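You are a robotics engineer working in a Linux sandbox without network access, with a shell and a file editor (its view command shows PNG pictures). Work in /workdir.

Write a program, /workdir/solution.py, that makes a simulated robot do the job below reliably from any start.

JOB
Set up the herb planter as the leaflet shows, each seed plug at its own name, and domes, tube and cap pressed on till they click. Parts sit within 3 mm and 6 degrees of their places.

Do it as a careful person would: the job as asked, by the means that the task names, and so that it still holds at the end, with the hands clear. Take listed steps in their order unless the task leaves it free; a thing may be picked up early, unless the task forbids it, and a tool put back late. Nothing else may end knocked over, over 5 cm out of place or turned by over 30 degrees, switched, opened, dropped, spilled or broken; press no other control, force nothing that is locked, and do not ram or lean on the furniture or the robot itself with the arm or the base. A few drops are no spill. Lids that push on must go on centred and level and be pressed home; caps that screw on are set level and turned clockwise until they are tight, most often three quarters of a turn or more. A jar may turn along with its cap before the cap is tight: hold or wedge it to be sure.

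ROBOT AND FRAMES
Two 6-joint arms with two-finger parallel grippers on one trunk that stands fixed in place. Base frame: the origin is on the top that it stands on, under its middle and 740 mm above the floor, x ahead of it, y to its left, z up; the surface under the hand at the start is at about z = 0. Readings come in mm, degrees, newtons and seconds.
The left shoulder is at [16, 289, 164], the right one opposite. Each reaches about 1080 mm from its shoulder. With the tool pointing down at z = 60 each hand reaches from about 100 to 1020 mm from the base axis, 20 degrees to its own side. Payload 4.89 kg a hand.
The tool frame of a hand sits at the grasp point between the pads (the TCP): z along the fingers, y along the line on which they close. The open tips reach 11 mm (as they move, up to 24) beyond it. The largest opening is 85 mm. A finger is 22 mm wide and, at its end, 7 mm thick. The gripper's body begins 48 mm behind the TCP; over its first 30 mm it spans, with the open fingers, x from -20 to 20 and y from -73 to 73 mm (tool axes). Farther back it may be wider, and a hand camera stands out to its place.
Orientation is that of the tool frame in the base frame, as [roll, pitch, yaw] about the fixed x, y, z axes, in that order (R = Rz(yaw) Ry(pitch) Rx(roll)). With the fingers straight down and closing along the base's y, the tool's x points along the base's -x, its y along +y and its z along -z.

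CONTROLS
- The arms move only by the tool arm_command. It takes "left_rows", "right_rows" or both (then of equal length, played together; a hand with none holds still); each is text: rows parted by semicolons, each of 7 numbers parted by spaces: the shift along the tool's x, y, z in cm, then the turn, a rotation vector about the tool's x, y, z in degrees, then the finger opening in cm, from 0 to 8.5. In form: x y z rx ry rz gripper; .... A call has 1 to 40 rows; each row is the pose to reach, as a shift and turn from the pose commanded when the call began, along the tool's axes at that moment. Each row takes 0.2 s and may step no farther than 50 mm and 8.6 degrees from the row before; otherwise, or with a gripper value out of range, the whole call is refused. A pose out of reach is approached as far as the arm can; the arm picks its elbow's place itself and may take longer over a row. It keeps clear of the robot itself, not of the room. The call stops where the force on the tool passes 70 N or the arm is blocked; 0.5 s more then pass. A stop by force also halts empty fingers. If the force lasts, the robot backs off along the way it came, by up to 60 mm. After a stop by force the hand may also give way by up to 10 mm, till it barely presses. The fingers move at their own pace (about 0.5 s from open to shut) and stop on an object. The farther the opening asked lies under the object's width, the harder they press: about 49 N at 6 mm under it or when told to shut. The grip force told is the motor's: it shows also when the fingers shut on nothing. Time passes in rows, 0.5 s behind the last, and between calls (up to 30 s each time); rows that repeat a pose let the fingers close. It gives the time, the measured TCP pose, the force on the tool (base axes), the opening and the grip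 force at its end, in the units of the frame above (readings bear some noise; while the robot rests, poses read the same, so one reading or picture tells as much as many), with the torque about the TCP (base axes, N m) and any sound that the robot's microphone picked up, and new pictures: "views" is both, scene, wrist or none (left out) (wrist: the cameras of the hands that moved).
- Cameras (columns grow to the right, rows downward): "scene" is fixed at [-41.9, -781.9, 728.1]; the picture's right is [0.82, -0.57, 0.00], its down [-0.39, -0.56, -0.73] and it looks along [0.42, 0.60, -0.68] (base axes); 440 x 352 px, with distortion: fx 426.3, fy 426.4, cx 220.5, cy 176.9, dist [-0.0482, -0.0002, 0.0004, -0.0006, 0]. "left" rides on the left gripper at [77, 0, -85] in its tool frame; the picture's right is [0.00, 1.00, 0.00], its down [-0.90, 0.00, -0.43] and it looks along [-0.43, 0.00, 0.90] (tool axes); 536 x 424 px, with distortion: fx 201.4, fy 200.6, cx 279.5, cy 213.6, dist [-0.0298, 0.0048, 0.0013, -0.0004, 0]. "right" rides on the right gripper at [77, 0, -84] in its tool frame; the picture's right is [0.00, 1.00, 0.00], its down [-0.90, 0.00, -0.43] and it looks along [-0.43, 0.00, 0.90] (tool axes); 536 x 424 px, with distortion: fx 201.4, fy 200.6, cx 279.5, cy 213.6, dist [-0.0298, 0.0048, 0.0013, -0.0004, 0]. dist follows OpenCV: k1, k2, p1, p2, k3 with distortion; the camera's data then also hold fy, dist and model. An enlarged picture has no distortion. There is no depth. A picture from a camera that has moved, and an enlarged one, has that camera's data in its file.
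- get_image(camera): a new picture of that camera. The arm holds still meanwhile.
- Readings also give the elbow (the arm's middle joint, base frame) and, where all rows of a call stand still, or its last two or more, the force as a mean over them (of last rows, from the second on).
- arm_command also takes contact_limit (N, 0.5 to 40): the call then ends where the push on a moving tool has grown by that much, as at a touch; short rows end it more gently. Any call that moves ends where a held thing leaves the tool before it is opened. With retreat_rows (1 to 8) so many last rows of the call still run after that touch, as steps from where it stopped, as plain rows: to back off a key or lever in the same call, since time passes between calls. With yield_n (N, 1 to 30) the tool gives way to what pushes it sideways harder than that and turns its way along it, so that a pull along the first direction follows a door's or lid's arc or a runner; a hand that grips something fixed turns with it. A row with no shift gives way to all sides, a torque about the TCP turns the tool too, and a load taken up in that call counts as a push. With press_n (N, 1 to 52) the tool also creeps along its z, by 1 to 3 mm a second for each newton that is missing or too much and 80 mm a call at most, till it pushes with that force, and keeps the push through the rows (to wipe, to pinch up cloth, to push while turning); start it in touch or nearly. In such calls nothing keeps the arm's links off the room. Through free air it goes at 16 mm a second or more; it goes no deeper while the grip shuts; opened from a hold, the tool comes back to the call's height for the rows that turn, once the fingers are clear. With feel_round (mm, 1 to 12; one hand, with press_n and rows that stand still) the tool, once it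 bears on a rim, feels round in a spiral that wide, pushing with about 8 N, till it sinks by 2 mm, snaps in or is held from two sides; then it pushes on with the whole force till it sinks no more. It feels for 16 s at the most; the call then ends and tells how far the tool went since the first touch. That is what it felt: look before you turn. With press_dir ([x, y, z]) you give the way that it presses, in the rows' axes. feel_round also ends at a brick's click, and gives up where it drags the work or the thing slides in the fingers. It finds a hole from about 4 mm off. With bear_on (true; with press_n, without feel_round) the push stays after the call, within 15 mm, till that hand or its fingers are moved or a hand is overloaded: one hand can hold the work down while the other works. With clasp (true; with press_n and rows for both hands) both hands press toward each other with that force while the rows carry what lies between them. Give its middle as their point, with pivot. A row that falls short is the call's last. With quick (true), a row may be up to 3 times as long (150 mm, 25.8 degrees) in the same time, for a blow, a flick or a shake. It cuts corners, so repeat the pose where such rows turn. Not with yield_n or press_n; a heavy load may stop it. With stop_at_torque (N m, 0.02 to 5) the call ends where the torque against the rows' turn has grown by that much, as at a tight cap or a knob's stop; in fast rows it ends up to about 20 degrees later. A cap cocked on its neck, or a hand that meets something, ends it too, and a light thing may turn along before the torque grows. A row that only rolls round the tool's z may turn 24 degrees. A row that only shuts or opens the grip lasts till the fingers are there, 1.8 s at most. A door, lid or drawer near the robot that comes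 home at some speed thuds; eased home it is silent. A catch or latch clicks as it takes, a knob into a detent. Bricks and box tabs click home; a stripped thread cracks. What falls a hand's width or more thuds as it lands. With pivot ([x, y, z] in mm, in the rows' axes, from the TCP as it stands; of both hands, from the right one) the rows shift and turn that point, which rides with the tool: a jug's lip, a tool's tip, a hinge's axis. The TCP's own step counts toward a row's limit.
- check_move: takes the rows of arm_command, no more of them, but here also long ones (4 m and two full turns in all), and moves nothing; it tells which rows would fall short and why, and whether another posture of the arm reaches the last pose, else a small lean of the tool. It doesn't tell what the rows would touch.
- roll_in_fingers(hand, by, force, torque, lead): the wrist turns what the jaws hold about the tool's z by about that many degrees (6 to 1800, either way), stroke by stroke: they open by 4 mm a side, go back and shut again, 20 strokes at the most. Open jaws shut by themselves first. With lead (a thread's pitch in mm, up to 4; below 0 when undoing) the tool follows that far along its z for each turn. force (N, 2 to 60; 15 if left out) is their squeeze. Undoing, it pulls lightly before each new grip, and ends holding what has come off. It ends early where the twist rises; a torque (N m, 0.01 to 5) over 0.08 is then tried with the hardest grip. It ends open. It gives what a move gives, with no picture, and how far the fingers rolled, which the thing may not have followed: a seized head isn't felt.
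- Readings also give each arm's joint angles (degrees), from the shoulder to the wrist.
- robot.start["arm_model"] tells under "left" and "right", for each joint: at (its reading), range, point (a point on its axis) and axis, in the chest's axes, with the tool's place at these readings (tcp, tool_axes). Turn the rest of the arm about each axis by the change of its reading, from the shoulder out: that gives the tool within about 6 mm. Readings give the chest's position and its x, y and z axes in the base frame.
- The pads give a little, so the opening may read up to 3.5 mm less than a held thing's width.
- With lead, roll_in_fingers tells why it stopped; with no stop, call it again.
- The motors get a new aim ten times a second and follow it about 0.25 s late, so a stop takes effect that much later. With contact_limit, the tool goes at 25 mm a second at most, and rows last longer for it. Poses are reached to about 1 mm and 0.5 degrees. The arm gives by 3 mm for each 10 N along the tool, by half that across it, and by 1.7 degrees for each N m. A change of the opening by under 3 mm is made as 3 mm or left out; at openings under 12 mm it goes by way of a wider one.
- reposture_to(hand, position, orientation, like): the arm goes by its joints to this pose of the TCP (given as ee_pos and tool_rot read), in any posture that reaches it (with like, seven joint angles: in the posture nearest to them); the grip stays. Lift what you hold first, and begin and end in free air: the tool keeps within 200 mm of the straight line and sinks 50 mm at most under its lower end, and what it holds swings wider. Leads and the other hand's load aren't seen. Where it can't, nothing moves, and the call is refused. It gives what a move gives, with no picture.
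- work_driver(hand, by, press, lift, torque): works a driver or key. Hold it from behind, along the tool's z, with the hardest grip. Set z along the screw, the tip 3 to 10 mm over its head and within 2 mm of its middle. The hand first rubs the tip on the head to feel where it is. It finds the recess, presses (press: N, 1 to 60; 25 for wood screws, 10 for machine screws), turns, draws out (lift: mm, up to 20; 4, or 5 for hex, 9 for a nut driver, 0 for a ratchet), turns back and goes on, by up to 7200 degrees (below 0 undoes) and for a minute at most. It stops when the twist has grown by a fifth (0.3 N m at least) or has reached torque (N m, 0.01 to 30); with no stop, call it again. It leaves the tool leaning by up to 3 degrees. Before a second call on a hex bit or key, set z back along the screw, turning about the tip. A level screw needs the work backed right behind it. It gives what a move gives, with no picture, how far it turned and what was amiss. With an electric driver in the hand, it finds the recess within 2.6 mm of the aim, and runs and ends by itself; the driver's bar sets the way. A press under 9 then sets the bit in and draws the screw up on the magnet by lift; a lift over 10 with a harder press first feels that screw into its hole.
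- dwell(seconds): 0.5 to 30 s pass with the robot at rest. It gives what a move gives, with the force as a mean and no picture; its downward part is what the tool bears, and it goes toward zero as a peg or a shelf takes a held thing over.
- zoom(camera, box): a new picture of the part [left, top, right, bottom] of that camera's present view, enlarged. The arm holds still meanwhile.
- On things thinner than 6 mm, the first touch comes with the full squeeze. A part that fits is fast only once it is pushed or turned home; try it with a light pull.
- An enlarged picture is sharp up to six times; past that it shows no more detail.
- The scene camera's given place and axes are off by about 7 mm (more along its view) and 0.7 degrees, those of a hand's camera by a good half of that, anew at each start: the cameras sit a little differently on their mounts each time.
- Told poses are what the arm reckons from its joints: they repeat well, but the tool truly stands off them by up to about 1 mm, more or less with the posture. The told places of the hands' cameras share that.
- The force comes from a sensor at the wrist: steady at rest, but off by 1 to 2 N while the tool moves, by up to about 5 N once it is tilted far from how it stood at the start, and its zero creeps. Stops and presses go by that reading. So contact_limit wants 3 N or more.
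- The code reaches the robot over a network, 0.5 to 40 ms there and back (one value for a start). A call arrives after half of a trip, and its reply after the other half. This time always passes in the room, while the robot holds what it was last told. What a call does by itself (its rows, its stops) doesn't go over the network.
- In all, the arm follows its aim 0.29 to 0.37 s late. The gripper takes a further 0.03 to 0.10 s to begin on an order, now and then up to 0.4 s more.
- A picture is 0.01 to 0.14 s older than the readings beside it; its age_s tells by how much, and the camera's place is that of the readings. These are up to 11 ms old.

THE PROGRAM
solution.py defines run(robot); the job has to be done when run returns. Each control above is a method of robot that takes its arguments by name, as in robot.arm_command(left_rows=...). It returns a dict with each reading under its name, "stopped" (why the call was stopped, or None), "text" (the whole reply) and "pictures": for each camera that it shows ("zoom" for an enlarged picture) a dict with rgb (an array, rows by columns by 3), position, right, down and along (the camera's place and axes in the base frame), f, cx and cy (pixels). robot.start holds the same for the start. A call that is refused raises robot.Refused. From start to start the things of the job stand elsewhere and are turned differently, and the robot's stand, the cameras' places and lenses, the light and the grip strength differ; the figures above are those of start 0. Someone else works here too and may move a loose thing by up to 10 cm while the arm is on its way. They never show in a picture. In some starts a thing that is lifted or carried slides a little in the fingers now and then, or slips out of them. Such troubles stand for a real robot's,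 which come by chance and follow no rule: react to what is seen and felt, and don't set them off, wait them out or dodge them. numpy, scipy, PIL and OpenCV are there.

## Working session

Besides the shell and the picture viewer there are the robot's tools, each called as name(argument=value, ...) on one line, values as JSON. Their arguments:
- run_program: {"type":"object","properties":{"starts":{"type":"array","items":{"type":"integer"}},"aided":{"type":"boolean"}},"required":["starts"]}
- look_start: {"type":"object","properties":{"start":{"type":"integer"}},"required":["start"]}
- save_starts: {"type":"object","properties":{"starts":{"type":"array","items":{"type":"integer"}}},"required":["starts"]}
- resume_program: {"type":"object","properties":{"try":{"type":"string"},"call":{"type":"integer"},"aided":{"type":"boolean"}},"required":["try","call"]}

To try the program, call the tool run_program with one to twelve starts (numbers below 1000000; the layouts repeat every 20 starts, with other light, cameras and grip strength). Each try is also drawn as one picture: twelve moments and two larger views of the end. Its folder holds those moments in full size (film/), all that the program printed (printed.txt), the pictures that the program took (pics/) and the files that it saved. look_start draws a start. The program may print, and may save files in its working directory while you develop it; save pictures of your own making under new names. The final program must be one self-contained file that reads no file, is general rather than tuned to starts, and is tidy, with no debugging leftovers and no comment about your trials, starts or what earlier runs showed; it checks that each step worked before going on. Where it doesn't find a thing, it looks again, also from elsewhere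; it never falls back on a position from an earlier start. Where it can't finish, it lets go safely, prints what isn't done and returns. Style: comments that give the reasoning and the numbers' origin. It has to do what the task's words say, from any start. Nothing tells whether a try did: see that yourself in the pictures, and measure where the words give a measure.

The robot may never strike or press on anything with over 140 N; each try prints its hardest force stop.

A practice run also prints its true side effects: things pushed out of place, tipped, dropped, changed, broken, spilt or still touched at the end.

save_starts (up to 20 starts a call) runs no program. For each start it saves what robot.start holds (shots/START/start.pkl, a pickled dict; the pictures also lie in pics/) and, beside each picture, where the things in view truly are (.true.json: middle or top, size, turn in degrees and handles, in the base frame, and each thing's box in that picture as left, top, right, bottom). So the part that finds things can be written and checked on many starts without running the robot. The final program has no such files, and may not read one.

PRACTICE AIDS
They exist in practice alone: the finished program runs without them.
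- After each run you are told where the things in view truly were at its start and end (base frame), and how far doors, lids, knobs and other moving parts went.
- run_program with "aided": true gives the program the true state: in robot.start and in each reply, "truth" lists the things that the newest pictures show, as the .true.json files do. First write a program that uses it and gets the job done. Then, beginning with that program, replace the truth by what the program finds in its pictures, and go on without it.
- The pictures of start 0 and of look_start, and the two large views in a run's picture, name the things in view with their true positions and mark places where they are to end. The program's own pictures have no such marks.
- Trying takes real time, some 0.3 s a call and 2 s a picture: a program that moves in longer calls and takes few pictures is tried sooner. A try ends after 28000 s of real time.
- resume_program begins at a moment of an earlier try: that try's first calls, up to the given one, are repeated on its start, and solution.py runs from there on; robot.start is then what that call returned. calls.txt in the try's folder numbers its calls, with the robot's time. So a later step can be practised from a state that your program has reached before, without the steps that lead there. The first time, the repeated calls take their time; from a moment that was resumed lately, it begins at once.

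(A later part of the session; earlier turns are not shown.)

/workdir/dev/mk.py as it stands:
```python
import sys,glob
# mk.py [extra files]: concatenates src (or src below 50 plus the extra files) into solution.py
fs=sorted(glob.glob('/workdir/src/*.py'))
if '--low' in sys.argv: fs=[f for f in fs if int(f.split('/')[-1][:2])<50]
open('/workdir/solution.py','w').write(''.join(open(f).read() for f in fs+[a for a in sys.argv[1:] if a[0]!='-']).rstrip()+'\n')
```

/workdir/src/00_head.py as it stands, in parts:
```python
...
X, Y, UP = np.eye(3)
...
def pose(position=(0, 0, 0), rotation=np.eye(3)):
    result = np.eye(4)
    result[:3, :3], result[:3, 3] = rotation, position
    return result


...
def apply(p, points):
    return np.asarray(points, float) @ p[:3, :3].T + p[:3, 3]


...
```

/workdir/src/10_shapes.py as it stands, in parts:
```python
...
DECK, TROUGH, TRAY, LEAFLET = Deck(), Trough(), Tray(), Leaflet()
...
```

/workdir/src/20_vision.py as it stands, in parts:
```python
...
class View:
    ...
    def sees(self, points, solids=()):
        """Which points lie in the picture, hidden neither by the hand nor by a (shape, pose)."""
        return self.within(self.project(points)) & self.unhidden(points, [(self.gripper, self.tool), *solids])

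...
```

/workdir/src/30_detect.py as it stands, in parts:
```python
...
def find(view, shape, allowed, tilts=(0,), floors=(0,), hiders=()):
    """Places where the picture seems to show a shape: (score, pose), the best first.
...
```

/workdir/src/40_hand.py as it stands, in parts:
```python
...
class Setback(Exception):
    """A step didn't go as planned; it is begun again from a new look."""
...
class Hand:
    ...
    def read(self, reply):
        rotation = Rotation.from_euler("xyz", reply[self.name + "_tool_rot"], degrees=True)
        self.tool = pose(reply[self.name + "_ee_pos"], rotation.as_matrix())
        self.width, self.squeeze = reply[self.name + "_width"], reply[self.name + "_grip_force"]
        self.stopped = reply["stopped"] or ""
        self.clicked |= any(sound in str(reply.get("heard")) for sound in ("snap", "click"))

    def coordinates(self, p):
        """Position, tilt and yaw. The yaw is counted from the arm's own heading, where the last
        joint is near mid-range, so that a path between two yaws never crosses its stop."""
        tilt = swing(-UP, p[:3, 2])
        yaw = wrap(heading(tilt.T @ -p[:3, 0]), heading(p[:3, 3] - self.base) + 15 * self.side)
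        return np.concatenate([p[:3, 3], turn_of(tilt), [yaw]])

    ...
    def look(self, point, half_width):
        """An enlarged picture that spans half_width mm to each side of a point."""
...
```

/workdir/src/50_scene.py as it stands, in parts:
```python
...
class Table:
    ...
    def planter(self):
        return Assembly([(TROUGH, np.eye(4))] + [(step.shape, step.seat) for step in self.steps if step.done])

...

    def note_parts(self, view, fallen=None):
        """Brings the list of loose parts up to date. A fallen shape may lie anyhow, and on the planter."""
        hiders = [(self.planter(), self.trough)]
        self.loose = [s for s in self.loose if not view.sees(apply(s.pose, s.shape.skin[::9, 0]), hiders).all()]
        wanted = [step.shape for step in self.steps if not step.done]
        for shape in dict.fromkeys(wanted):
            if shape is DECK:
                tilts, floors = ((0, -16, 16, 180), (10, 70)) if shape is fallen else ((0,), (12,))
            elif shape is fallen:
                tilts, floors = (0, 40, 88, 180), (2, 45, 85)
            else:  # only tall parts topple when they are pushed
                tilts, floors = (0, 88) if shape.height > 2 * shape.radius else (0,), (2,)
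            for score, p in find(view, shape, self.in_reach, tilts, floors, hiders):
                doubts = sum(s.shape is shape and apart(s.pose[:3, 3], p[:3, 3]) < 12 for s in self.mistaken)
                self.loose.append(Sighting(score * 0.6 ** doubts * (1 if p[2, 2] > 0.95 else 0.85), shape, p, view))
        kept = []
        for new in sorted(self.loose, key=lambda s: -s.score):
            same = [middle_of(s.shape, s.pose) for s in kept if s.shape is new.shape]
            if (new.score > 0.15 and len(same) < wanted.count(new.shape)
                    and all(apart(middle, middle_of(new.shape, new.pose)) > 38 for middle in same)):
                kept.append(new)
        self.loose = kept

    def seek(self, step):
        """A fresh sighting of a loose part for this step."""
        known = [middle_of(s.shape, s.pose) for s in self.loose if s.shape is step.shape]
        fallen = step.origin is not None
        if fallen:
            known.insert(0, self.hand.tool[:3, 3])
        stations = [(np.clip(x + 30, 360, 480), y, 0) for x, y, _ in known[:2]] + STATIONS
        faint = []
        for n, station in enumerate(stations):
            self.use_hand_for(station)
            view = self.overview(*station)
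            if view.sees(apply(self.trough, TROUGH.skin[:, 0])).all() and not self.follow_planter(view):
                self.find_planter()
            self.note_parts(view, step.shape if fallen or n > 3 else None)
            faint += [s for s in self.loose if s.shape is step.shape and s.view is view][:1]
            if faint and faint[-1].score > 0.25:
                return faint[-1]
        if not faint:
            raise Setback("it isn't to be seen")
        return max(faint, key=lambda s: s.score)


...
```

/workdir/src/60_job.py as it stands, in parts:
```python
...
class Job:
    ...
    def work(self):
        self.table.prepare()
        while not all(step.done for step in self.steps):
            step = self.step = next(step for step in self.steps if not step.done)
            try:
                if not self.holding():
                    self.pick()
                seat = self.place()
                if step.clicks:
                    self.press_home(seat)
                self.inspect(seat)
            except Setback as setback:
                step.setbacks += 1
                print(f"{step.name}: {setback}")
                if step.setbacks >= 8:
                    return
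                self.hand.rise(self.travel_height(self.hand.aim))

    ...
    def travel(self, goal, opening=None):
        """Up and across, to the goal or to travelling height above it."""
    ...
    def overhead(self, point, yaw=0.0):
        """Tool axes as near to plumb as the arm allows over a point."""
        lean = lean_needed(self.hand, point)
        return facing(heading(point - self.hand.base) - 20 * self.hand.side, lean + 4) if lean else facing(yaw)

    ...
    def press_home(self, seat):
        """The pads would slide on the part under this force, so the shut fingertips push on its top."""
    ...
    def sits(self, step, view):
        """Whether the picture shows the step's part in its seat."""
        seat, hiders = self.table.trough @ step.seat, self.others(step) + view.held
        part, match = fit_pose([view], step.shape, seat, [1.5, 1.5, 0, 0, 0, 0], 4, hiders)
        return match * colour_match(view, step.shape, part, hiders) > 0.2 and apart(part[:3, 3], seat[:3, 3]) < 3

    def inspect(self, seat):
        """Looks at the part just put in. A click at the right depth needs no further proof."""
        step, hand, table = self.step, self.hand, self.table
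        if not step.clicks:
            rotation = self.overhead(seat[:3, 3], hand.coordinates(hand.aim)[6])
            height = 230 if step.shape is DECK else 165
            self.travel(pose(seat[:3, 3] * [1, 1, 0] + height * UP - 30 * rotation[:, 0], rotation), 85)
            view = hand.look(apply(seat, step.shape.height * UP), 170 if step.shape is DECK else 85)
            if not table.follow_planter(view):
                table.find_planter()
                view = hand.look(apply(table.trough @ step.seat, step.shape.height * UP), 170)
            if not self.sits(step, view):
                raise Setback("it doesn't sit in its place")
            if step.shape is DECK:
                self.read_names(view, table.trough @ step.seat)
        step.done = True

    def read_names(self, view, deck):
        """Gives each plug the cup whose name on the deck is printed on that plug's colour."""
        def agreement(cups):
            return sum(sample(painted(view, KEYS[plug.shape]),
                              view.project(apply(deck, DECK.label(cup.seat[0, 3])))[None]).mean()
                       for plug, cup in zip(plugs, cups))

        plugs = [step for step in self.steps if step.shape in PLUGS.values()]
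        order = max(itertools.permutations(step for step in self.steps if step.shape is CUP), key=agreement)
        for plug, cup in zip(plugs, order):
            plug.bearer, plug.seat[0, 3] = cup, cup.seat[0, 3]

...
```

```bash
cd /workdir && grep -v 'move \[\|rise/move' runs/013_start4/trace.txt | cut -c1-260 | head -75
```

```text
4  prepare/calibrate/find_planter/overview/look PIC 0
     fit prepare/calibrate/find_planter/fit_pose [-0.8  2.1  0.   0.   0.   0. ] 0.41
     fit prepare/calibrate/find_planter/well_first/ring_match/fit_pose [-0.4 -0.1  0.   0.   0.   0. ] 0.06
     fit prepare/calibrate/find_planter/well_first/ring_match/fit_pose [ 0.4 -0.7  0.   0.   0.   0. ] 0.5
     planter 2.33 [ 338.3 -122.5    0. ] -89.66 leaflet [ 548.2 -132.2   -3.3] trays []
6  prepare/calibrate/look PIC 1
8  prepare/calibrate/look PIC 2
10  prepare/calibrate/look PIC 3
12  prepare/calibrate/look PIC 4
14  prepare/calibrate/look PIC 5
16  prepare/calibrate/look PIC 6
     fit prepare/calibrate/calibrate [ 0.   0.   0.  -0.   0.   0.   0.   0.1  0.  -0.  -0.  -0. ] 0.68
     fit prepare/calibrate/well_first/ring_match/fit_pose [-0.1  0.2  0.   0.   0.   0. ] 0.57
     fit prepare/calibrate/well_first/ring_match/fit_pose [-2.7  0.6  0.   0.   0.   0. ] 0.05
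     calib [-3.8 -0.8 -6.6] [0.2 0.1 0. ] [ 334.1 -127.7   -0. ] -89.75
18  prepare/overview/look PIC 7
     loose 5.94 DOME 0.83 [ 355. -533.   19.] 0; yellow 0.73 [ 260. -452.   25.] 0; green 0.70 [ 260. -532.   28.] 0; CAP 0.70 [ 456. -453.   11.] 0; purple 0.69 [ 217. -224.   26.] 0; DOME 0.67 [ 356. -453.   15.] 0; DOME 0.66 [ 329. -348.   16.] 0; CUP 0.49 
21  prepare/calibrate/find_planter/overview/look PIC 8
     fit prepare/calibrate/find_planter/fit_pose [ 0.7 -1.9  0.   0.   0.  -0. ] 0.46
     fit prepare/calibrate/find_planter/well_first/ring_match/fit_pose [0.3 1.4 0.  0.  0.  0. ] 0.07
     fit prepare/calibrate/find_planter/well_first/ring_match/fit_pose [0.2 1.1 0.  0.  0.  0. ] 0.55
     planter 2.02 [ 335.4 -131.6    0. ] -89.66 leaflet [ 548.2 -132.2   -3.3] trays [array([ 354. , -451.3])]
23  prepare/calibrate/look PIC 9
25  prepare/calibrate/look PIC 10
27  prepare/calibrate/look PIC 11
29  prepare/calibrate/look PIC 12
31  prepare/calibrate/look PIC 13
33  prepare/calibrate/look PIC 14
     fit prepare/calibrate/calibrate [ 0.3  0.   0.2  0.  -0.1 -0.  -0.1  0.2 -0.   0.   0.  -0. ] 0.67
     fit prepare/calibrate/well_first/ring_match/fit_pose [-0.1  0.3  0.   0.   0.   0. ] 0.52
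     fit prepare/calibrate/well_first/ring_match/fit_pose [-0.9 -0.3  0.   0.   0.   0. ] 0.03
     calib [2.7 0.3 4.7] [ 0.6 -0.   0. ] [ 333.3 -127.3   -0. ] -89.7
35  prepare/overview/look PIC 15
     loose 5.89 DOME 0.83 [ 355. -533.   19.] 0; yellow 0.73 [ 260. -452.   25.] 0; green 0.70 [ 260. -532.   28.] 0; CAP 0.70 [ 456. -453.   11.] 0; purple 0.69 [ 217. -224.   26.] 0; DOME 0.67 [ 356. -453.   15.] 0; DOME 0.66 [ 329. -348.   16.] 0; CUP 0.63 
37  prepare/overview/look PIC 16
     loose 6.21 DOME 0.83 [ 355. -533.   19.] 0; purple 0.81 [ 216. -224.   24.] 0; yellow 0.73 [ 260. -452.   25.] 0; green 0.70 [ 260. -532.   28.] 0; FLOAT 0.68 [252.  79.  50.] 0; DOME 0.67 [ 356. -453.   15.] 0; CUP 0.63 [337. 246.  30.] 0; CUP 0.56 [340.
39 float pick/seek/overview/look PIC 17
     loose 5.92 DOME 0.83 [ 355. -533.   19.] 0; purple 0.81 [ 216. -224.   24.] 0; yellow 0.73 [ 260. -452.   25.] 0; green 0.70 [ 260. -532.   28.] 0; DOME 0.67 [ 356. -453.   15.] 0; FLOAT 0.62 [252.  77.  47.] 0; CUP 0.56 [340. 164.  32.] 0; CAP 0.53 [ 455
43 float pick/measure/look PIC 18
     fit pick/measure/fit_pose [0.5 0.1 0.6 0.  0.  0. ] 0.6
     fit pick/measure/fit_pose [ 0.2 -0.1  0.   0.   0.   0. ] 0.58
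     part [253.1  77.4   4.6] 0.0
45 102.6 float pick/touch [252.6, 77.1, 103.3] [-179.5, -0.2, 149.9] F [-0.1, 0.0, 0.7] w 29.6 0.1    
46 103.8 float pick/grip [252.7, 77.2, 103.5] [-179.5, -0.2, 149.9] F [-0.4, 0.0, 0.7] w 12.0 40.9    
50 float place/sight_seat/look PIC 19
     fit place/sight_seat/follow_planter/fit_pose [ 0.3  0.2  0.   0.   0.  -0.1] 0.82
     seat [ 334.  -217.1   16. ]
51 float place/measure_held/look PIC 20
     fit place/measure_held [ 0.1 -0.2  0.2  0.2  0.1  0. ] 0.44
     fit place/measure_held [-0.7 -0.3  1.4  0.2  0.5 -0. ] 0.48
     fit place/measure_held [-0.8 -0.3  1.7  0.2  0.5 -0. ] 0.48
54 114.3 float place/touch [334.2, -216.6, 115.3] [-179.9, 0.4, 150.0] F [-0.1, 0.0, 0.9] w 12.0 40.7   stopped in row 12 (left hand): the force on the tool changed by as much as  
55 115.3 float place/release/grip [334.2, -216.6, 115.3] [-179.9, 0.4, 150.0] F [0.1, 0.0, 0.8] w 23.6 0.0    
58 float inspect/look PIC 21
     fit inspect/follow_planter/fit_pose [ 0.  -0.3  0.   0.   0.  -0. ] 0.79
     fit inspect/sits/fit_pose [0.6 0.2 0.  0.  0.  0. ] 0.46
61 deck pick/seek/overview/look PIC 22
     loose 5.2 DOME 0.83 [ 355. -533.   19.] 0; purple 0.81 [ 216. -224.   24.] 0; yellow 0.73 [ 260. -452.   25.] 0; green 0.70 [ 260. -532.   28.] 0; DOME 0.67 [ 356. -453.   15.] 0; DECK 0.62 [444. 164.  22.] 2; CUP 0.60 [339. 163.  33.] 0; CUP 0.57 [336. 2
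63 deck pick/measure/look PIC 23
     fit pick/measure/fit_pose [ 0.5  0.   0.3 -0.3  2.6 -0. ] 0.72
     fit pick/measure/fit_pose [ 0.1 -0.   0.   0.   0.   0. ] 0.77
     part [444.8 164.4  16.1] 0.23
67 deck pick/measure/look PIC 24
     fit pick/measure/fit_pose [-0.1 -0.  -0.1  0.  -0.1 -0. ] 0.73
     fit pick/measure/fit_pose [ 0.1 -0.   0.   0.   0.   0. ] 0.77
     part [444.8 164.3  16. ] 0.16
69 137.2 deck pick/touch [444.6, 163.9, 37.7] [-179.7, 0.0, 92.1] F [-0.1, -0.2, 0.6] w 74.4 0.2    
70 138.2 deck pick/grip [444.5, 163.9, 38.0] [-179.8, -0.4, 92.1] F [-0.4, 0.1, 2.3] w 56.0 40.7    
75 deck place/sight_seat/look PIC 25
     fit place/sight_seat/follow_planter/fit_pose [0.  0.2 0.  0.  0.  0.1] 0.69
     fit place/sight_seat/sits/fit_pose [-0.1  0.3  0.   0.   0.   0. ] 0.51
     seat [ 333.7 -127.2   70. ]
76 deck place/measure_held/look PIC 26
     fit place/measure_held [-0.4 -0.3 -0.2  0.2 -0.2  0. ] 0.46
     fit place/measure_held [-0.4 -0.3 -0.3  0.2 -0.3  0. ] 0.46
```

```bash
cd /workdir && python - <<'E'
s=open('src/60_job.py').read()
a=s.index("    def inspect("); b=s.index("    def read_names")
s=s[:a]+'''    def inspect(self, seat):
        """Looks at the part just put in."""
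        step, hand, table = self.step, self.hand, self.table
        rotation = self.overhead(seat[:3, 3], hand.coordinates(hand.aim)[6])
        height = 230 if step.shape is DECK else 165
        self.travel(pose(seat[:3, 3] * [1, 1, 0] + height * UP - 30 * rotation[:, 0], rotation), 85)
        view = hand.look(apply(seat, step.shape.height * UP), 170 if step.shape is DECK else 85)
        if not self.sits(step, view):
            raise Setback("it doesn't sit in its place")
        if step.shape is DECK:
            self.read_names(view, seat)

'''+s[b:]
s=s.replace('''                    self.press_home(seat)
                self.inspect(seat)
''','''                    self.press_home(seat)  # the click at the right depth is its proof
                else:
                    self.inspect(seat)
                step.done = True
''')
open('src/60_job.py','w').write(s)
s=open('src/50_scene.py').read()
a=s.index("    def note_parts("); b=s.index("            for score, p in find(view, shape, self.in_reach, tilts")
s=s[:a]+'''    def note_parts(self, view, sought=None, fallen=False):
        """Brings the list of loose parts up to date. If the sought shape has fallen, it may lie
        anyhow, and on the planter too."""
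        hiders = [(self.planter(), self.trough)]
        wanted = [step.shape for step in self.steps if not step.done]
        for shape in dict.fromkeys(wanted):
            if shape is DECK and sought is not DECK and any(s.shape is DECK for s in self.loose):
                continue  # slow to seek, and too flat to be in the way
            self.loose = [s for s in self.loose if s.shape is not shape
                          or not view.sees(apply(s.pose, shape.skin[::9, 0]), hiders).all()]
            if fallen and shape is sought:
                tilts, floors = ((0, -16, 16, 180), (10, 70)) if shape is DECK else ((0, 40, 88, 180), (2, 45, 85))
            else:  # only tall parts topple when they are pushed; the deck lies on battens
                tilts = (0, 88) if shape.height > 2 * shape.radius else (0,)
                floors = (12,) if shape is DECK else (2,)
'''+s[b:]
s=s.replace("self.note_parts(view, step.shape if fallen or n > 3 else None)","self.note_parts(view, step.shape, fallen or n > 3)")
open('src/50_scene.py','w').write(s)
E
python dev/mk.py dev/spy.py && python -c "import solution"
```

```text
(no output)
```

run_program(starts=[4,7,18,0], aided=true)

```text
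start 4: the program ran to its end; ended at 613 s after 415 calls; force stops 0; side effects: none; picture: runs/014_start4/film.png
truly, at the start (base frame, mm): herb trough middle [334.0, -127.0, 40.0], turned -90.0 degrees; cork float middle [254.0, 77.0, 53.0], turned -88.0 degrees; oak pot deck middle [446.0, 165.0, 22.0], turned -88.0 degrees; seed cup middle [338.0, 246.0, 35.0], turned -88.0 degrees; basil seed plug middle [260.0, -532.0, 29.0], turned -120.0 degrees; seed cup middle [341.0, 164.0, 35.0], turned -88.0 degrees; chives seed plug middle [217.0, -224.0, 25.0], turned -163.0 degrees; seed cup middle [457.0, -249.0, 31.0], turned -170.0 degrees; thyme seed plug middle [261.0, -452.0, 29.0], turned -40.0 degrees; seed dome middle [329.0, -349.0, 22.0], turned 147.0 degrees; seed dome middle [356.0, -453.0, 22.0], turned -90.0 degrees; seed dome middle [355.0, -533.0, 22.0], turned -90.0 degrees; water level tube middle [248.0, 227.0, 32.0], turned -88.0 degrees; filler cap middle [456.0, -453.0, 13.0], turned -90.0 degrees; first herb planter tray middle [346.0, 161.0, 8.0], turned -88.0 degrees; herb planter leaflet middle [638.0, -135.0, 133.0], turned -90.0 degrees
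truly, at the end (base frame, mm): herb trough middle [334.0, -127.0, 40.0], turned -90.0 degrees; oak pot deck middle [333.0, -127.0, 76.0], turned -90.0 degrees; seed cup middle [333.0, -105.0, 71.0], turned -161.0 degrees; seed cup middle [334.0, -42.0, 71.0], turned -131.0 degrees; seed cup middle [333.0, -167.0, 71.0], turned -135.0 degrees; seed dome middle [333.0, -105.0, 114.0], turned 117.0 degrees; seed dome middle [333.0, -167.0, 114.0], turned -29.0 degrees; seed dome middle [334.0, -42.0, 114.0], turned -30.0 degrees; water level tube middle [334.0, -217.0, 100.0], turned -115.0 degrees; filler cap middle [334.0, -217.0, 128.0], turned -30.0 degrees; blue t-shirt middle [349.0, 406.0, 39.0], its own corners (two of the hem, then the upper outer ends) [[353.0, 328.0, 7.0], [322.0, 411.0, 2.0], [448.0, 425.0, 1.0], [277.0, 349.0, 3.0]], the middle of its top edge [424.0, 466.0, 7.0], 15% lying open; second herb planter tray middle [356.0, -453.0, 6.0], turned -90.0 degrees
dome 1: it didn't click
The planter is set up.

start 7: the program ran to its end; ended at 551 s after 371 calls; force stops 0; side effects: none; picture: runs/014_start7/film.png
truly, at the start (base frame, mm): herb trough middle [301.0, -100.0, 40.0], turned -87.0 degrees; cork float middle [215.0, 136.0, 53.0], turned -89.0 degrees; oak pot deck middle [408.0, 220.0, 22.0], turned -89.0 degrees; seed cup middle [301.0, 303.0, 35.0], turned -89.0 degrees; basil seed plug middle [204.0, -467.0, 29.0], turned -120.0 degrees; seed cup middle [303.0, 221.0, 35.0], turned -89.0 degrees; chives seed plug middle [198.0, -273.0, 29.0], turned 168.0 degrees; seed cup middle [418.0, -78.0, 31.0], turned -165.0 degrees; thyme seed plug middle [204.0, -387.0, 29.0], turned -40.0 degrees;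 seed dome middle [299.0, -307.0, 22.0], turned -90.0 degrees; seed dome middle [299.0, -387.0, 22.0], turned -90.0 degrees; seed dome middle [299.0, -467.0, 22.0], turned -90.0 degrees; water level tube middle [211.0, 286.0, 32.0], turned -89.0 degrees; filler cap middle [399.0, -387.0, 13.0], turned -90.0 degrees; herb planter leaflet middle [585.0, -90.0, 133.0], turned -90.0 degrees; second herb planter tray middle [299.0, -387.0, 6.0], turned -90.0 degrees
truly, at the end (base frame, mm): herb trough middle [301.0, -100.0, 40.0], turned -87.0 degrees; oak pot deck middle [301.0, -101.0, 76.0], turned -87.0 degrees; seed cup middle [300.0, -79.0, 71.0], turned -135.0 degrees; seed cup middle [297.0, -16.0, 71.0], turned -146.0 degrees; seed cup middle [303.0, -141.0, 71.0], turned 139.0 degrees; seed dome middle [297.0, -16.0, 114.0], turned -67.0 degrees; seed dome middle [303.0, -141.0, 114.0], turned -37.0 degrees; seed dome middle [300.0, -79.0, 114.0], turned -56.0 degrees; water level tube middle [306.0, -191.0, 100.0], turned -136.0 degrees; filler cap middle [306.0, -191.0, 128.0], turned -27.0 degrees; blue t-shirt middle [299.0, 456.0, 39.0], its own corners (two of the hem, then the upper outer ends) [[303.0, 378.0, 7.0], [272.0, 461.0, 2.0], [398.0, 475.0, 1.0], [227.0, 399.0, 3.0]], the middle of its top edge [374.0, 516.0, 7.0], 15% lying open; second herb planter tray middle [299.0, -387.0, 6.0], turned -90.0 degrees
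The planter is set up.

start 18: the program ran to its end; ended at 165 s after 92 calls; force stops 0; side effects: none; picture: runs/014_start18/film.png
truly, at the start (base frame, mm): herb trough middle [321.0, -137.0, 40.0], turned 1.0 degrees; cork float middle [262.0, 73.0, 53.0], turned -87.0 degrees; oak pot deck middle [510.0, 212.0, 20.0], turned -169.0 degrees; seed cup middle [342.0, 243.0, 35.0], turned -87.0 degrees; basil seed plug middle [261.0, -524.0, 29.0], turned -121.0 degrees; seed cup middle [347.0, 161.0, 35.0], turned -87.0 degrees; chives seed plug middle [258.0, -262.0, 25.0], turned 49.0 degrees; seed cup middle [342.0, 53.0, 35.0], turned -21.0 degrees; thyme seed plug middle [262.0, -444.0, 29.0], turned -41.0 degrees; seed dome middle [330.0, -349.0, 22.0], turned -175.0 degrees; seed dome middle [357.0, -445.0, 22.0], turned -91.0 degrees; seed dome middle [356.0, -525.0, 22.0], turned -91.0 degrees; water level tube middle [253.0, 223.0, 32.0], turned -87.0 degrees; filler cap middle [457.0, -446.0, 13.0], turned -91.0 degrees; herb planter leaflet middle [641.0, -122.0, 133.0], turned -91.0 degrees; second herb planter tray middle [357.0, -445.0, 6.0], turned -91.0 degrees
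truly, at the end (base frame, mm): herb trough middle [321.0, -137.0, 40.0], turned 1.0 degrees; cork float middle [411.0, -134.0, 65.0], turned -89.0 degrees; oak pot deck middle [511.0, 211.0, 19.0], turned -169.0 degrees; seed cup middle [342.0, 243.0, 35.0], turned -87.0 degrees; basil seed plug middle [261.0, -524.0, 29.0], turned -121.0 degrees; seed cup middle [347.0, 161.0, 35.0], turned -87.0 degrees; chives seed plug middle [258.0, -262.0, 25.0], turned 49.0 degrees; seed cup middle [342.0, 53.0, 35.0], turned -21.0 degrees; thyme seed plug middle [262.0, -444.0, 29.0], turned -41.0 degrees; seed dome middle [330.0, -349.0, 22.0], turned -175.0 degrees; seed dome middle [357.0, -445.0, 22.0], turned -91.0 degrees; seed dome middle [356.0, -525.0, 22.0], turned -91.0 degrees; filler cap middle [457.0, -446.0, 13.0], turned -91.0 degrees; blue t-shirt middle [349.0, 406.0, 39.0], its own corners (two of the hem, then the upper outer ends) [[353.0, 328.0, 7.0], [322.0, 411.0, 2.0], [448.0, 425.0, 1.0], [277.0, 349.0, 3.0]], the middle of its top edge [424.0, 466.0, 7.0], 15% lying open; second herb planter tray middle [357.0, -445.0, 6.0], turned -91.0 degrees
deck: the left hand can't reach it
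deck: the left hand can't reach it
deck: the left hand can't reach it
deck: the left hand can't reach it
deck: the left hand can't reach it
deck: the left hand can't reach it
deck: the left hand can't reach it
deck: the left hand can't reach it
Not done: deck, cup 1, cup 2, cup 3, green plug, purple plug, yellow plug, dome 1, dome 2, dome 3, tube, cap

start 0: the program ran to its end; ended at 1273 s after 527 calls; force stops 0; side effects: none; picture: runs/014_start0/film.png
truly, at the start (base frame, mm): herb trough middle [320.0, -151.0, 40.0], turned 6.0 degrees; cork float middle [309.0, 72.0, 53.0], turned -89.0 degrees; oak pot deck middle [503.0, 155.0, 22.0], turned -89.0 degrees; seed cup middle [397.0, 238.0, 35.0], turned -89.0 degrees; basil seed plug middle [297.0, -508.0, 29.0], turned -117.0 degrees; seed cup middle [398.0, 156.0, 35.0], turned -89.0 degrees; chives seed plug middle [255.0, -341.0, 29.0], turned -33.0 degrees; seed cup middle [433.0, -32.0, 31.0], turned -25.0 degrees; thyme seed plug middle [293.0, -428.0, 29.0], turned -37.0 degrees; seed dome middle [384.0, -343.0, 22.0], turned -87.0 degrees; seed dome middle [388.0, -423.0, 22.0], turned -87.0 degrees; seed dome middle [392.0, -503.0, 22.0], turned -87.0 degrees; water level tube middle [307.0, 222.0, 32.0], turned -89.0 degrees; filler cap middle [488.0, -418.0, 13.0], turned -87.0 degrees; first herb planter tray middle [403.0, 153.0, 8.0], turned -89.0 degrees; herb planter leaflet middle [685.0, -157.0, 133.0], turned -88.0 degrees
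truly, at the end (base frame, mm): herb trough middle [320.0, -151.0, 40.0], turned 6.0 degrees; cork float middle [409.0, -142.0, 65.0], turned -83.0 degrees; oak pot deck middle [321.0, -151.0, 76.0], turned 6.0 degrees; seed cup middle [299.0, -153.0, 71.0], turned -85.0 degrees; seed cup middle [237.0, -159.0, 71.0], turned -73.0 degrees; seed cup middle [360.0, -148.0, 71.0], turned 10.0 degrees; thyme seed plug middle [361.0, -148.0, 87.0], turned 1.0 degrees; seed dome middle [388.0, -423.0, 22.0], turned -87.0 degrees; seed dome middle [299.0, -153.0, 114.0], turned -36.0 degrees; filler cap middle [488.0, -418.0, 13.0], turned -87.0 degrees; blue t-shirt middle [399.0, 406.0, 39.0], its own corners (two of the hem, then the upper outer ends) [[403.0, 328.0, 7.0], [372.0, 411.0, 2.0], [498.0, 425.0, 1.0], [327.0, 349.0, 3.0]], the middle of its top edge [474.0, 466.0, 7.0], 15% lying open; second herb planter tray middle [388.0, -423.0, 6.0], turned -87.0 degrees
dome 2: it didn't click
dome 2: the trough isn't to be seen
dome 3: it isn't where it was seen
dome 3: it isn't to be seen
dome 3: it isn't where it was seen
dome 3: it isn't to be seen
dome 3: it isn't to be seen
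dome 3: it isn't to be seen
dome 3: it isn't to be seen
dome 3: it isn't to be seen
Not done: dome 3, tube, cap
```

```bash
cd /workdir && ls && wc -l src/*.py && cat src/00_head.py src/10_shapes.py
```

```text
dev
lay.py
mont.py
pics
runs
shots
solution.py
src
start0
tile.py
   84 src/00_head.py
  263 src/10_shapes.py
  209 src/20_vision.py
  186 src/30_detect.py
  121 src/40_hand.py
  199 src/50_scene.py
  360 src/60_job.py
 1422 total
"""Sets up the herb planter in the leaflet's order: float, deck, three cups, three seed plugs,
three domes, tube, cap.

Every part is found by its colour in a picture of a hand camera and then measured by fitting
the outline of its shape to the picture's edges. The same fit calibrates the cameras, tells how
a part lies in the fingers and checks each step. Lengths are in mm, angles in degrees, forces
in N; poses are 4 x 4 matrices, in the base frame unless said otherwise.
"""
import itertools
from collections import namedtuple

import cv2
import numpy as np
from scipy.optimize import least_squares
from scipy.spatial import cKDTree
from scipy.spatial.transform import Rotation

# ------------------------------------------------------------------------------- geometry

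X, Y, UP = np.eye(3)


def unit(v):
    return v / (np.linalg.norm(v, axis=-1, keepdims=True) + 1e-12)


def turn(vector):
    """Rotation matrix of a rotation vector in degrees."""
    return cv2.Rodrigues(np.radians(np.asarray(vector, float)))[0]


def turn_of(matrix):
    return Rotation.from_matrix(matrix).as_rotvec(degrees=True)


def pose(position=(0, 0, 0), rotation=np.eye(3)):
    result = np.eye(4)
    result[:3, :3], result[:3, 3] = rotation, position
    return result


def inverse(p):
    return pose(-p[:3, :3].T @ p[:3, 3], p[:3, :3].T)


def apply(p, points):
    return np.asarray(points, float) @ p[:3, :3].T + p[:3, 3]


def shifted(p, by):
    return pose(p[:3, 3] + by, p[:3, :3])


def nudged(p, x, about=(0, 0, 0)):
    """The pose shifted by x[:3] and turned by x[3:] about one of its own points."""
    centre, rotation = apply(p, about), turn(x[3:6])
    return pose(centre + x[:3] - rotation @ centre, rotation) @ p


def heading(v):
    return np.degrees(np.arctan2(v[1], v[0]))


def angle(a, b):
    return np.degrees(np.arccos(np.clip(unit(a) @ unit(b), -1, 1)))


def wrap(degrees, middle=0.0, period=360.0):
    return (degrees - middle + period / 2) % period - period / 2 + middle


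def swing(a, b):
    """The least rotation that takes direction a to direction b."""
    axis = np.cross(a, b)
    if np.linalg.norm(axis) < 1e-9:
        axis = np.cross(a, X if abs(a[0]) < 0.9 else Y)
    return turn(unit(axis) * angle(a, b))


def apart(a, b):
    """Distance of two points as seen from above."""
    return float(np.hypot(a[0] - b[0], a[1] - b[1]))


# --------------------------------------------------------------------------------- shapes
# All sizes are the kit's own, measured on enlarged pictures. A shape's origin is the middle
# of its foot and its z points up when it stands as in the leaflet.

class Shape:
    """Points on a solid's edges (for the outline) and on its faces (for the colours)."""
    YAWS = range(0, 360, 5)  # the turns in which it is sought

    def __init__(self, height, radius):
        self.height, self.radius = height, radius
        self.middle = np.array([0, 0, height / 2])
        self.reach = float(np.hypot(radius, height / 2))
        self.edges = np.zeros((0, 4, 3))  # point, tangent and the normals of the two faces
        self.sharp = np.zeros(0, bool)    # a blunt edge shows only as part of the silhouette
        self.skin = np.zeros((0, 2, 3))   # point and normal
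        self.colours = np.zeros(0, "U8")

    def contains(self, p):
        return np.zeros(p.shape[:-1], bool)

    def surface(self):
        """Points that stand for the solid when the hand's clearance is reckoned."""
        return np.concatenate([self.edges[self.sharp, 0], self.skin[:, 0]])

    def add_edges(self, points, tangent, normal_a, normal_b, sharp=True):
        new = np.stack(np.broadcast_arrays(points, tangent, normal_a, normal_b), 1)
        self.edges = np.concatenate([self.edges, new])
        self.sharp = np.append(self.sharp, np.full(len(new), sharp))

    def add_skin(self, points, normal, colour):
        self.skin = np.concatenate([self.skin, np.stack(np.broadcast_arrays(points, normal), 1)])
        self.colours = np.append(self.colours, np.full(len(points), colour))

    def add_line(self, a, b, normal_a, normal_b, pitch=4.0):
        a, b = np.array(a, float), np.array(b, float)
        count = max(2, round(np.linalg.norm(b - a) / pitch))
        along = (np.arange(count)[:, None] + 0.5) / count
        self.add_edges(a + along * (b - a), unit(b - a), normal_a, normal_b)

    def add_rectangle(self, half_x, half_y, z, face, outward=1):
        for s in (-1, 1):
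            self.add_line((-half_x, s * half_y, z), (half_x, s * half_y, z), face, outward * s * Y)
            self.add_line((s * half_x, -half_y, z), (s * half_x, half_y, z), face, outward * s * X, 2.5)

    def outline(self, eye):
        """Points and tangents of the edges that face an eye given in the shape's frame."""
        view = eye - self.edges[:, 0]
        a, b = ((view * self.edges[:, k]).sum(1) > 0 for k in (2, 3))
        shown = (a != b) | (a & self.sharp)
        return self.edges[shown, 0], self.edges[shown, 1]


def spokes(count, phase=0.0):
    a = (np.arange(count) + phase) * 2 * np.pi / count
    return np.stack([np.cos(a), np.sin(a), 0 * a], 1)


class Turned(Shape):
    """A round part. Its section runs anticlockwise: (radius, height, colour up to the next)."""
    YAWS = range(0, 360, 18)  # when it lies on its side
    CELLS = 4  # per mm, in the raster of the section

    def __init__(self, *section):
        corners = np.array([s[:2] for s in section], float)
        super().__init__(corners[:, 1].max(), corners[:, 0].max())
        self.corners = corners
        sides = np.roll(corners, -1, 0) - corners
        normals = unit(sides[:, ::-1] * [1, -1])
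        for k, (r, z, colour) in enumerate(section):
            before, after, length = normals[k - 1], normals[k], np.linalg.norm(sides[k])
            convex = before[0] * after[1] - before[1] * after[0] > -1e-6
            painted = colour != section[k - 1][2]
            if r > 0 and (convex or painted):
                out = spokes(int(np.clip(3 * r, 16, 60)))
                self.add_edges(r * out + z * UP, np.cross(UP, out), before[0] * out + before[1] * UP,
                               after[0] * out + after[1] * UP, painted or before @ after < 0.75)
            if after[0] > 0.2:  # an outer wall: its silhouette is one of 48 lines up the wall
                out, count = spokes(48), max(1, round(length / 2.5))
                for t in (np.arange(count) + 0.5) / count:
                    at = corners[k] + t * sides[k]
                    faces = [after[0] * spokes(48, s) + after[1] * UP for s in (-0.5, 0.5)]
                    self.add_edges(at[0] * out + at[1] * UP, unit(sides[k, 0] * out + sides[k, 1] * UP),
                                   *faces, sharp=False)
            count = max(1, round(length / 6))
            for t in (np.arange(count) + 0.5) / count:
                at = corners[k] + t * sides[k]
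                if at[0] > 0 and length > 2:
                    out = spokes(max(5, round(at[0])), t)
                    self.add_skin(at[0] * out + at[1] * UP, after[0] * out + after[1] * UP, colour)
        raster = np.zeros((int(self.CELLS * self.height) + 3, int(self.CELLS * self.radius) + 3), np.uint8)
        cv2.fillPoly(raster, [np.round(corners * self.CELLS).astype(np.int32) + [0, 1]], 1)
        self.raster = cv2.erode(raster, np.ones((5, 5), np.uint8)) > 0  # so that no edge hides itself

    def contains(self, p):
        row = np.clip(p[..., 2] * self.CELLS + 1.5, 0, self.raster.shape[0] - 1)
        column = np.minimum(np.hypot(p[..., 0], p[..., 1]) * self.CELLS + 0.5, self.raster.shape[1] - 1)
        return self.raster[row.astype(int), column.astype(int)]


CUP_HOLES = (-84.0, -22.0, 40.0)  # along the deck, from its middle
WELL = 90.0                       # the float's well, and the tube's hole above it
PIN = 118.0                       # the trough's two pins and their holes in the deck


class Deck(Shape):
    HOLES = [(x, 20.1) for x in CUP_HOLES] + [(WELL, 12.2), (-PIN, 3.2), (PIN, 3.2)]

    def __init__(self):
        super().__init__(12.0, 129.0)
        self.add_rectangle(125.9, 28.1, 11.9, UP)
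        self.add_rectangle(125.9, 28.1, 0.1, -UP)
        for x, r in self.HOLES:
            out = spokes(int(np.clip(2.5 * r, 16, 48)))
            for z, face in ((12, UP), (0, -UP)):
                self.add_edges(r * out + [x, 0, z], np.cross(UP, out), face, -out)
        grid = np.array(list(itertools.product(np.linspace(-123, 123, 31), (-25, -12, 0, 12, 25), [6])))
        for face in (UP, -UP):
            self.add_skin(grid[self.contains(grid)] + 6 * face, face, "wood")

    @staticmethod
    def label(hole):
        """Points on the coloured strip that carries a cup hole's name."""
        return np.array([(hole + x, -24.5, 12) for x in range(-20, 21, 4)], float)

    def contains(self, p):
        solid = np.all(np.abs(p - self.middle) < (125.5, 27.5, 5.5), -1)
        for x, r in self.HOLES:
            solid &= np.hypot(p[..., 0] - x, p[..., 1]) > r + 0.5
        return solid


class Trough(Shape):
    YAWS = range(0, 180, 5)  # its ends differ only by the well inside

    def __init__(self):
        super().__init__(70.0, 135.0)
        self.add_rectangle(125.8, 32, 68.6, UP)  # the rim's edges are rounded, so they look lower
        self.add_rectangle(110, 26, 68.6, UP, outward=-1)
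        self.add_rectangle(125.8, 32, 10.5, -UP)  # where the walls stand on the plinth
        for sx, sy in itertools.product((-1, 1), repeat=2):
            self.add_line((sx * 125.6, sy * 31.7, 12), (sx * 125.6, sy * 31.7, 67), sx * X, sy * Y)
        for s in (-1, 1):
            self.add_skin(np.linspace((-122, s * 29, 70), (122, s * 29, 70), 24), UP, "white")
            self.add_skin(np.linspace((s * 120, -22, 70), (s * 120, 22, 70), 6), UP, "white")
            for z in (25, 45, 62):
                self.add_skin(np.linspace((-122, s * 32, z), (122, s * 32, z), 20), s * Y, "white")
                self.add_skin(np.linspace((s * 126, -26, z), (s * 126, 26, z), 5), s * X, "white")
            self.add_skin(np.linspace((-129, s * 48, 10), (129, s * 48, 10), 26), UP, "wood")

    def contains(self, p):
        x, y, z = np.abs(p[..., 0]), np.abs(p[..., 1]), p[..., 2]
        return (x < 125.2) & (y < 31.3) & (z < 68) & ((x > 110.5) | (y > 26.5) | (z < 15))


class Tray(Shape):
    YAWS = range(-9, 10, 3)  # trays and leaflet stand about square to the table

    def __init__(self):
        super().__init__(14.0, 210.0)
        self.add_rectangle(159, 134, 14, UP)
        grid = itertools.product(np.linspace(-150, 150, 7), np.linspace(-125, 125, 7), [4])
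        self.add_skin(np.array(list(grid)), UP, "sage")


class Leaflet(Shape):
    """The card's printed face, which leans back from its origin at the front edge."""
    YAWS, LEAN = range(-6, 7, 2), 0.47

    def __init__(self):
        super().__init__(265.0, 210.0)
        front, top = unit(np.array([-1, 0, self.LEAN])), 265 * np.array([self.LEAN, 0, 1])
        self.add_line((0, -210, 0), (0, 210, 0), front, front)
        for y in (-210, 210):
            self.add_line(y * Y, y * Y + top / 3, front, front)
        for z in (0.02, 0.3):
            self.add_skin(np.linspace(-205 * Y, 205 * Y, 24) + z * top, front, "paper")
        self.middle, self.top = np.zeros(3), top

    def surface(self):
        return np.array([y * Y + z * self.top for y in range(-210, 211, 14) for z in np.linspace(0, 1, 21)])


class Assembly(Shape):
    """Several (shape, pose) as one solid."""

    def __init__(self, members):
        super().__init__(max(p[2, 3] + shape.height for shape, p in members), members[0][0].radius)
        self.members = members
        for shape, p in members:
            self.add_edges(apply(p, shape.edges[:, 0]), *(shape.edges[:, k] @ p[:3, :3].T for k in (1, 2, 3)),
                           shape.sharp)
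            self.add_skin(apply(p, shape.skin[:, 0]), shape.skin[:, 1] @ p[:3, :3].T, shape.colours)


def pieces(solids):
    """A list of (shape, pose) with its assemblies taken apart."""
    return [(piece, p @ q) for shape, p in solids for piece, q in getattr(shape, "members", [(shape, np.eye(4))])]


def plug_shape(colour):
    return Turned((0, 0, "dark"), (11.6, 0, "dark"), (13.4, 3.7, "dark"), (13.6, 25.8, colour),
                  (13.6, 50, colour), (0, 50, colour))


DECK, TROUGH, TRAY, LEAFLET = Deck(), Trough(), Tray(), Leaflet()
WELL_RING = Turned((16, 0, "white"), (19, 0, "white"), (19, 11, "white"), (16, 11, "white"))
FLOAT = Turned((0, 0, "wood"), (14.8, 0, "wood"), (14.9, 21.6, "wood"), (3.1, 23, "white"),
               (3.1, 78, "red"), (5.9, 78, "red"), (6, 92.5, "red"), (3, 98, "red"), (0, 98, "red"))
CUP = Turned((0, 0, "clay"), (15.8, 0, "clay"), (19.5, 30, "clay"), (19.6, 41.5, "clay"), (23.5, 41.5, "clay"),
             (23.5, 55.5, "clay"), (20.6, 55.5, "clay"), (19.6, 60.5, "clay"), (16.5, 60.5, "shade"),
             (15, 22, "shade"), (0, 22, "shade"))
DOME = Turned((21.3, 0, "glass"), (23.5, 0, "glass"), (23.4, 19.5, "glass"), (21.9, 26.3, "glass"),
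              (20.3, 29.1, "glass"), (16.6, 32.3, "glass"), (11.8, 34.6, "glass"), (6, 36, "glass"),
              (0, 36.5, "glass"), (0, 34, "glass"), (15, 30, "glass"), (21.3, 20, "glass"))
TUBE = Turned((8.6, 0, "pine"), (12, 0, "pine"), (12, 10, "pine"), (16, 10, "pine"), (16, 22, "pine"),
              (11.8, 22, "glass"), (11.8, 56, "glass"), (8.4, 55.5, "shade"))
CAP = Turned((12.5, 0, "blue"), (15.5, 0, "blue"), (15.5, 15, "blue"), (13.5, 17, "blue"),
             (0, 17, "blue"), (0, 9, "blue"), (12.5, 9, "blue"))
PLUGS = {"green": plug_shape("green"), "purple": plug_shape("purple"), "yellow": plug_shape("yellow")}


def tip_length(opening):
    """How far the fingertips reach beyond the TCP: they swing on 57 mm links, from 11 to 24 mm."""
    return float(np.sqrt(57.15 ** 2 - (opening / 2 - 5) ** 2) - 32.4)


class Gripper:
    """The fingers and their linkage as a solid in the tool frame."""
    middle, reach = np.array([0, 0, -30.0]), 105.0

    def __init__(self, opening):
        self.half, self.tip = opening / 2, tip_length(opening)

    def boxes(self):
        """Low and high corners, for the side y > 0: pad, finger, linkage and body."""
        half, tip = self.half, self.tip
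        return np.array([[(-11.5, half, tip - 40), (11.5, half + 8, tip + 0.5)],
                         [(-8, half + 7, tip - 40), (8, half + 15, tip - 4)],
                         [(-15, half, tip - 60), (15, half + 27, tip - 38)],
                         [(-20, max(half - 28, 0), tip - 85), (20, half + 32, tip - 46)],
                         [(-20, 0, -80), (20, 65, -48)]])

    def bulk(self):
        """The same with the camera and the wrist, both drawn generously."""
        return np.concatenate([self.boxes(), [[(20, 0, -135), (105, 50, -58)], [(-62, 0, -330), (62, 62, -85)]]])

    def corners(self):
        return np.array([(x, side * high[1], z) for low, high in self.bulk()
                         for x in (low[0], high[0]) for side in (-1, 1) for z in (low[2], high[2])])

    def distances(self, points):
        folded = np.column_stack([points[:, 0], np.abs(points[:, 1]), points[:, 2]])[:, None]
        low, high = self.bulk().transpose(1, 0, 2)
        return np.linalg.norm(folded - np.clip(folded, low, high), axis=2).min(1)

    def contains(self, p):
        x, y, z = np.abs(p[..., 0]), np.abs(p[..., 1]), p[..., 2]
        solid = np.zeros(x.shape, bool)
        for low, high in self.boxes():
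            solid |= (x < high[0]) & (y > low[1] - 0.7) & (y < high[1]) & (z > low[2]) & (z < high[2])
        return solid
```

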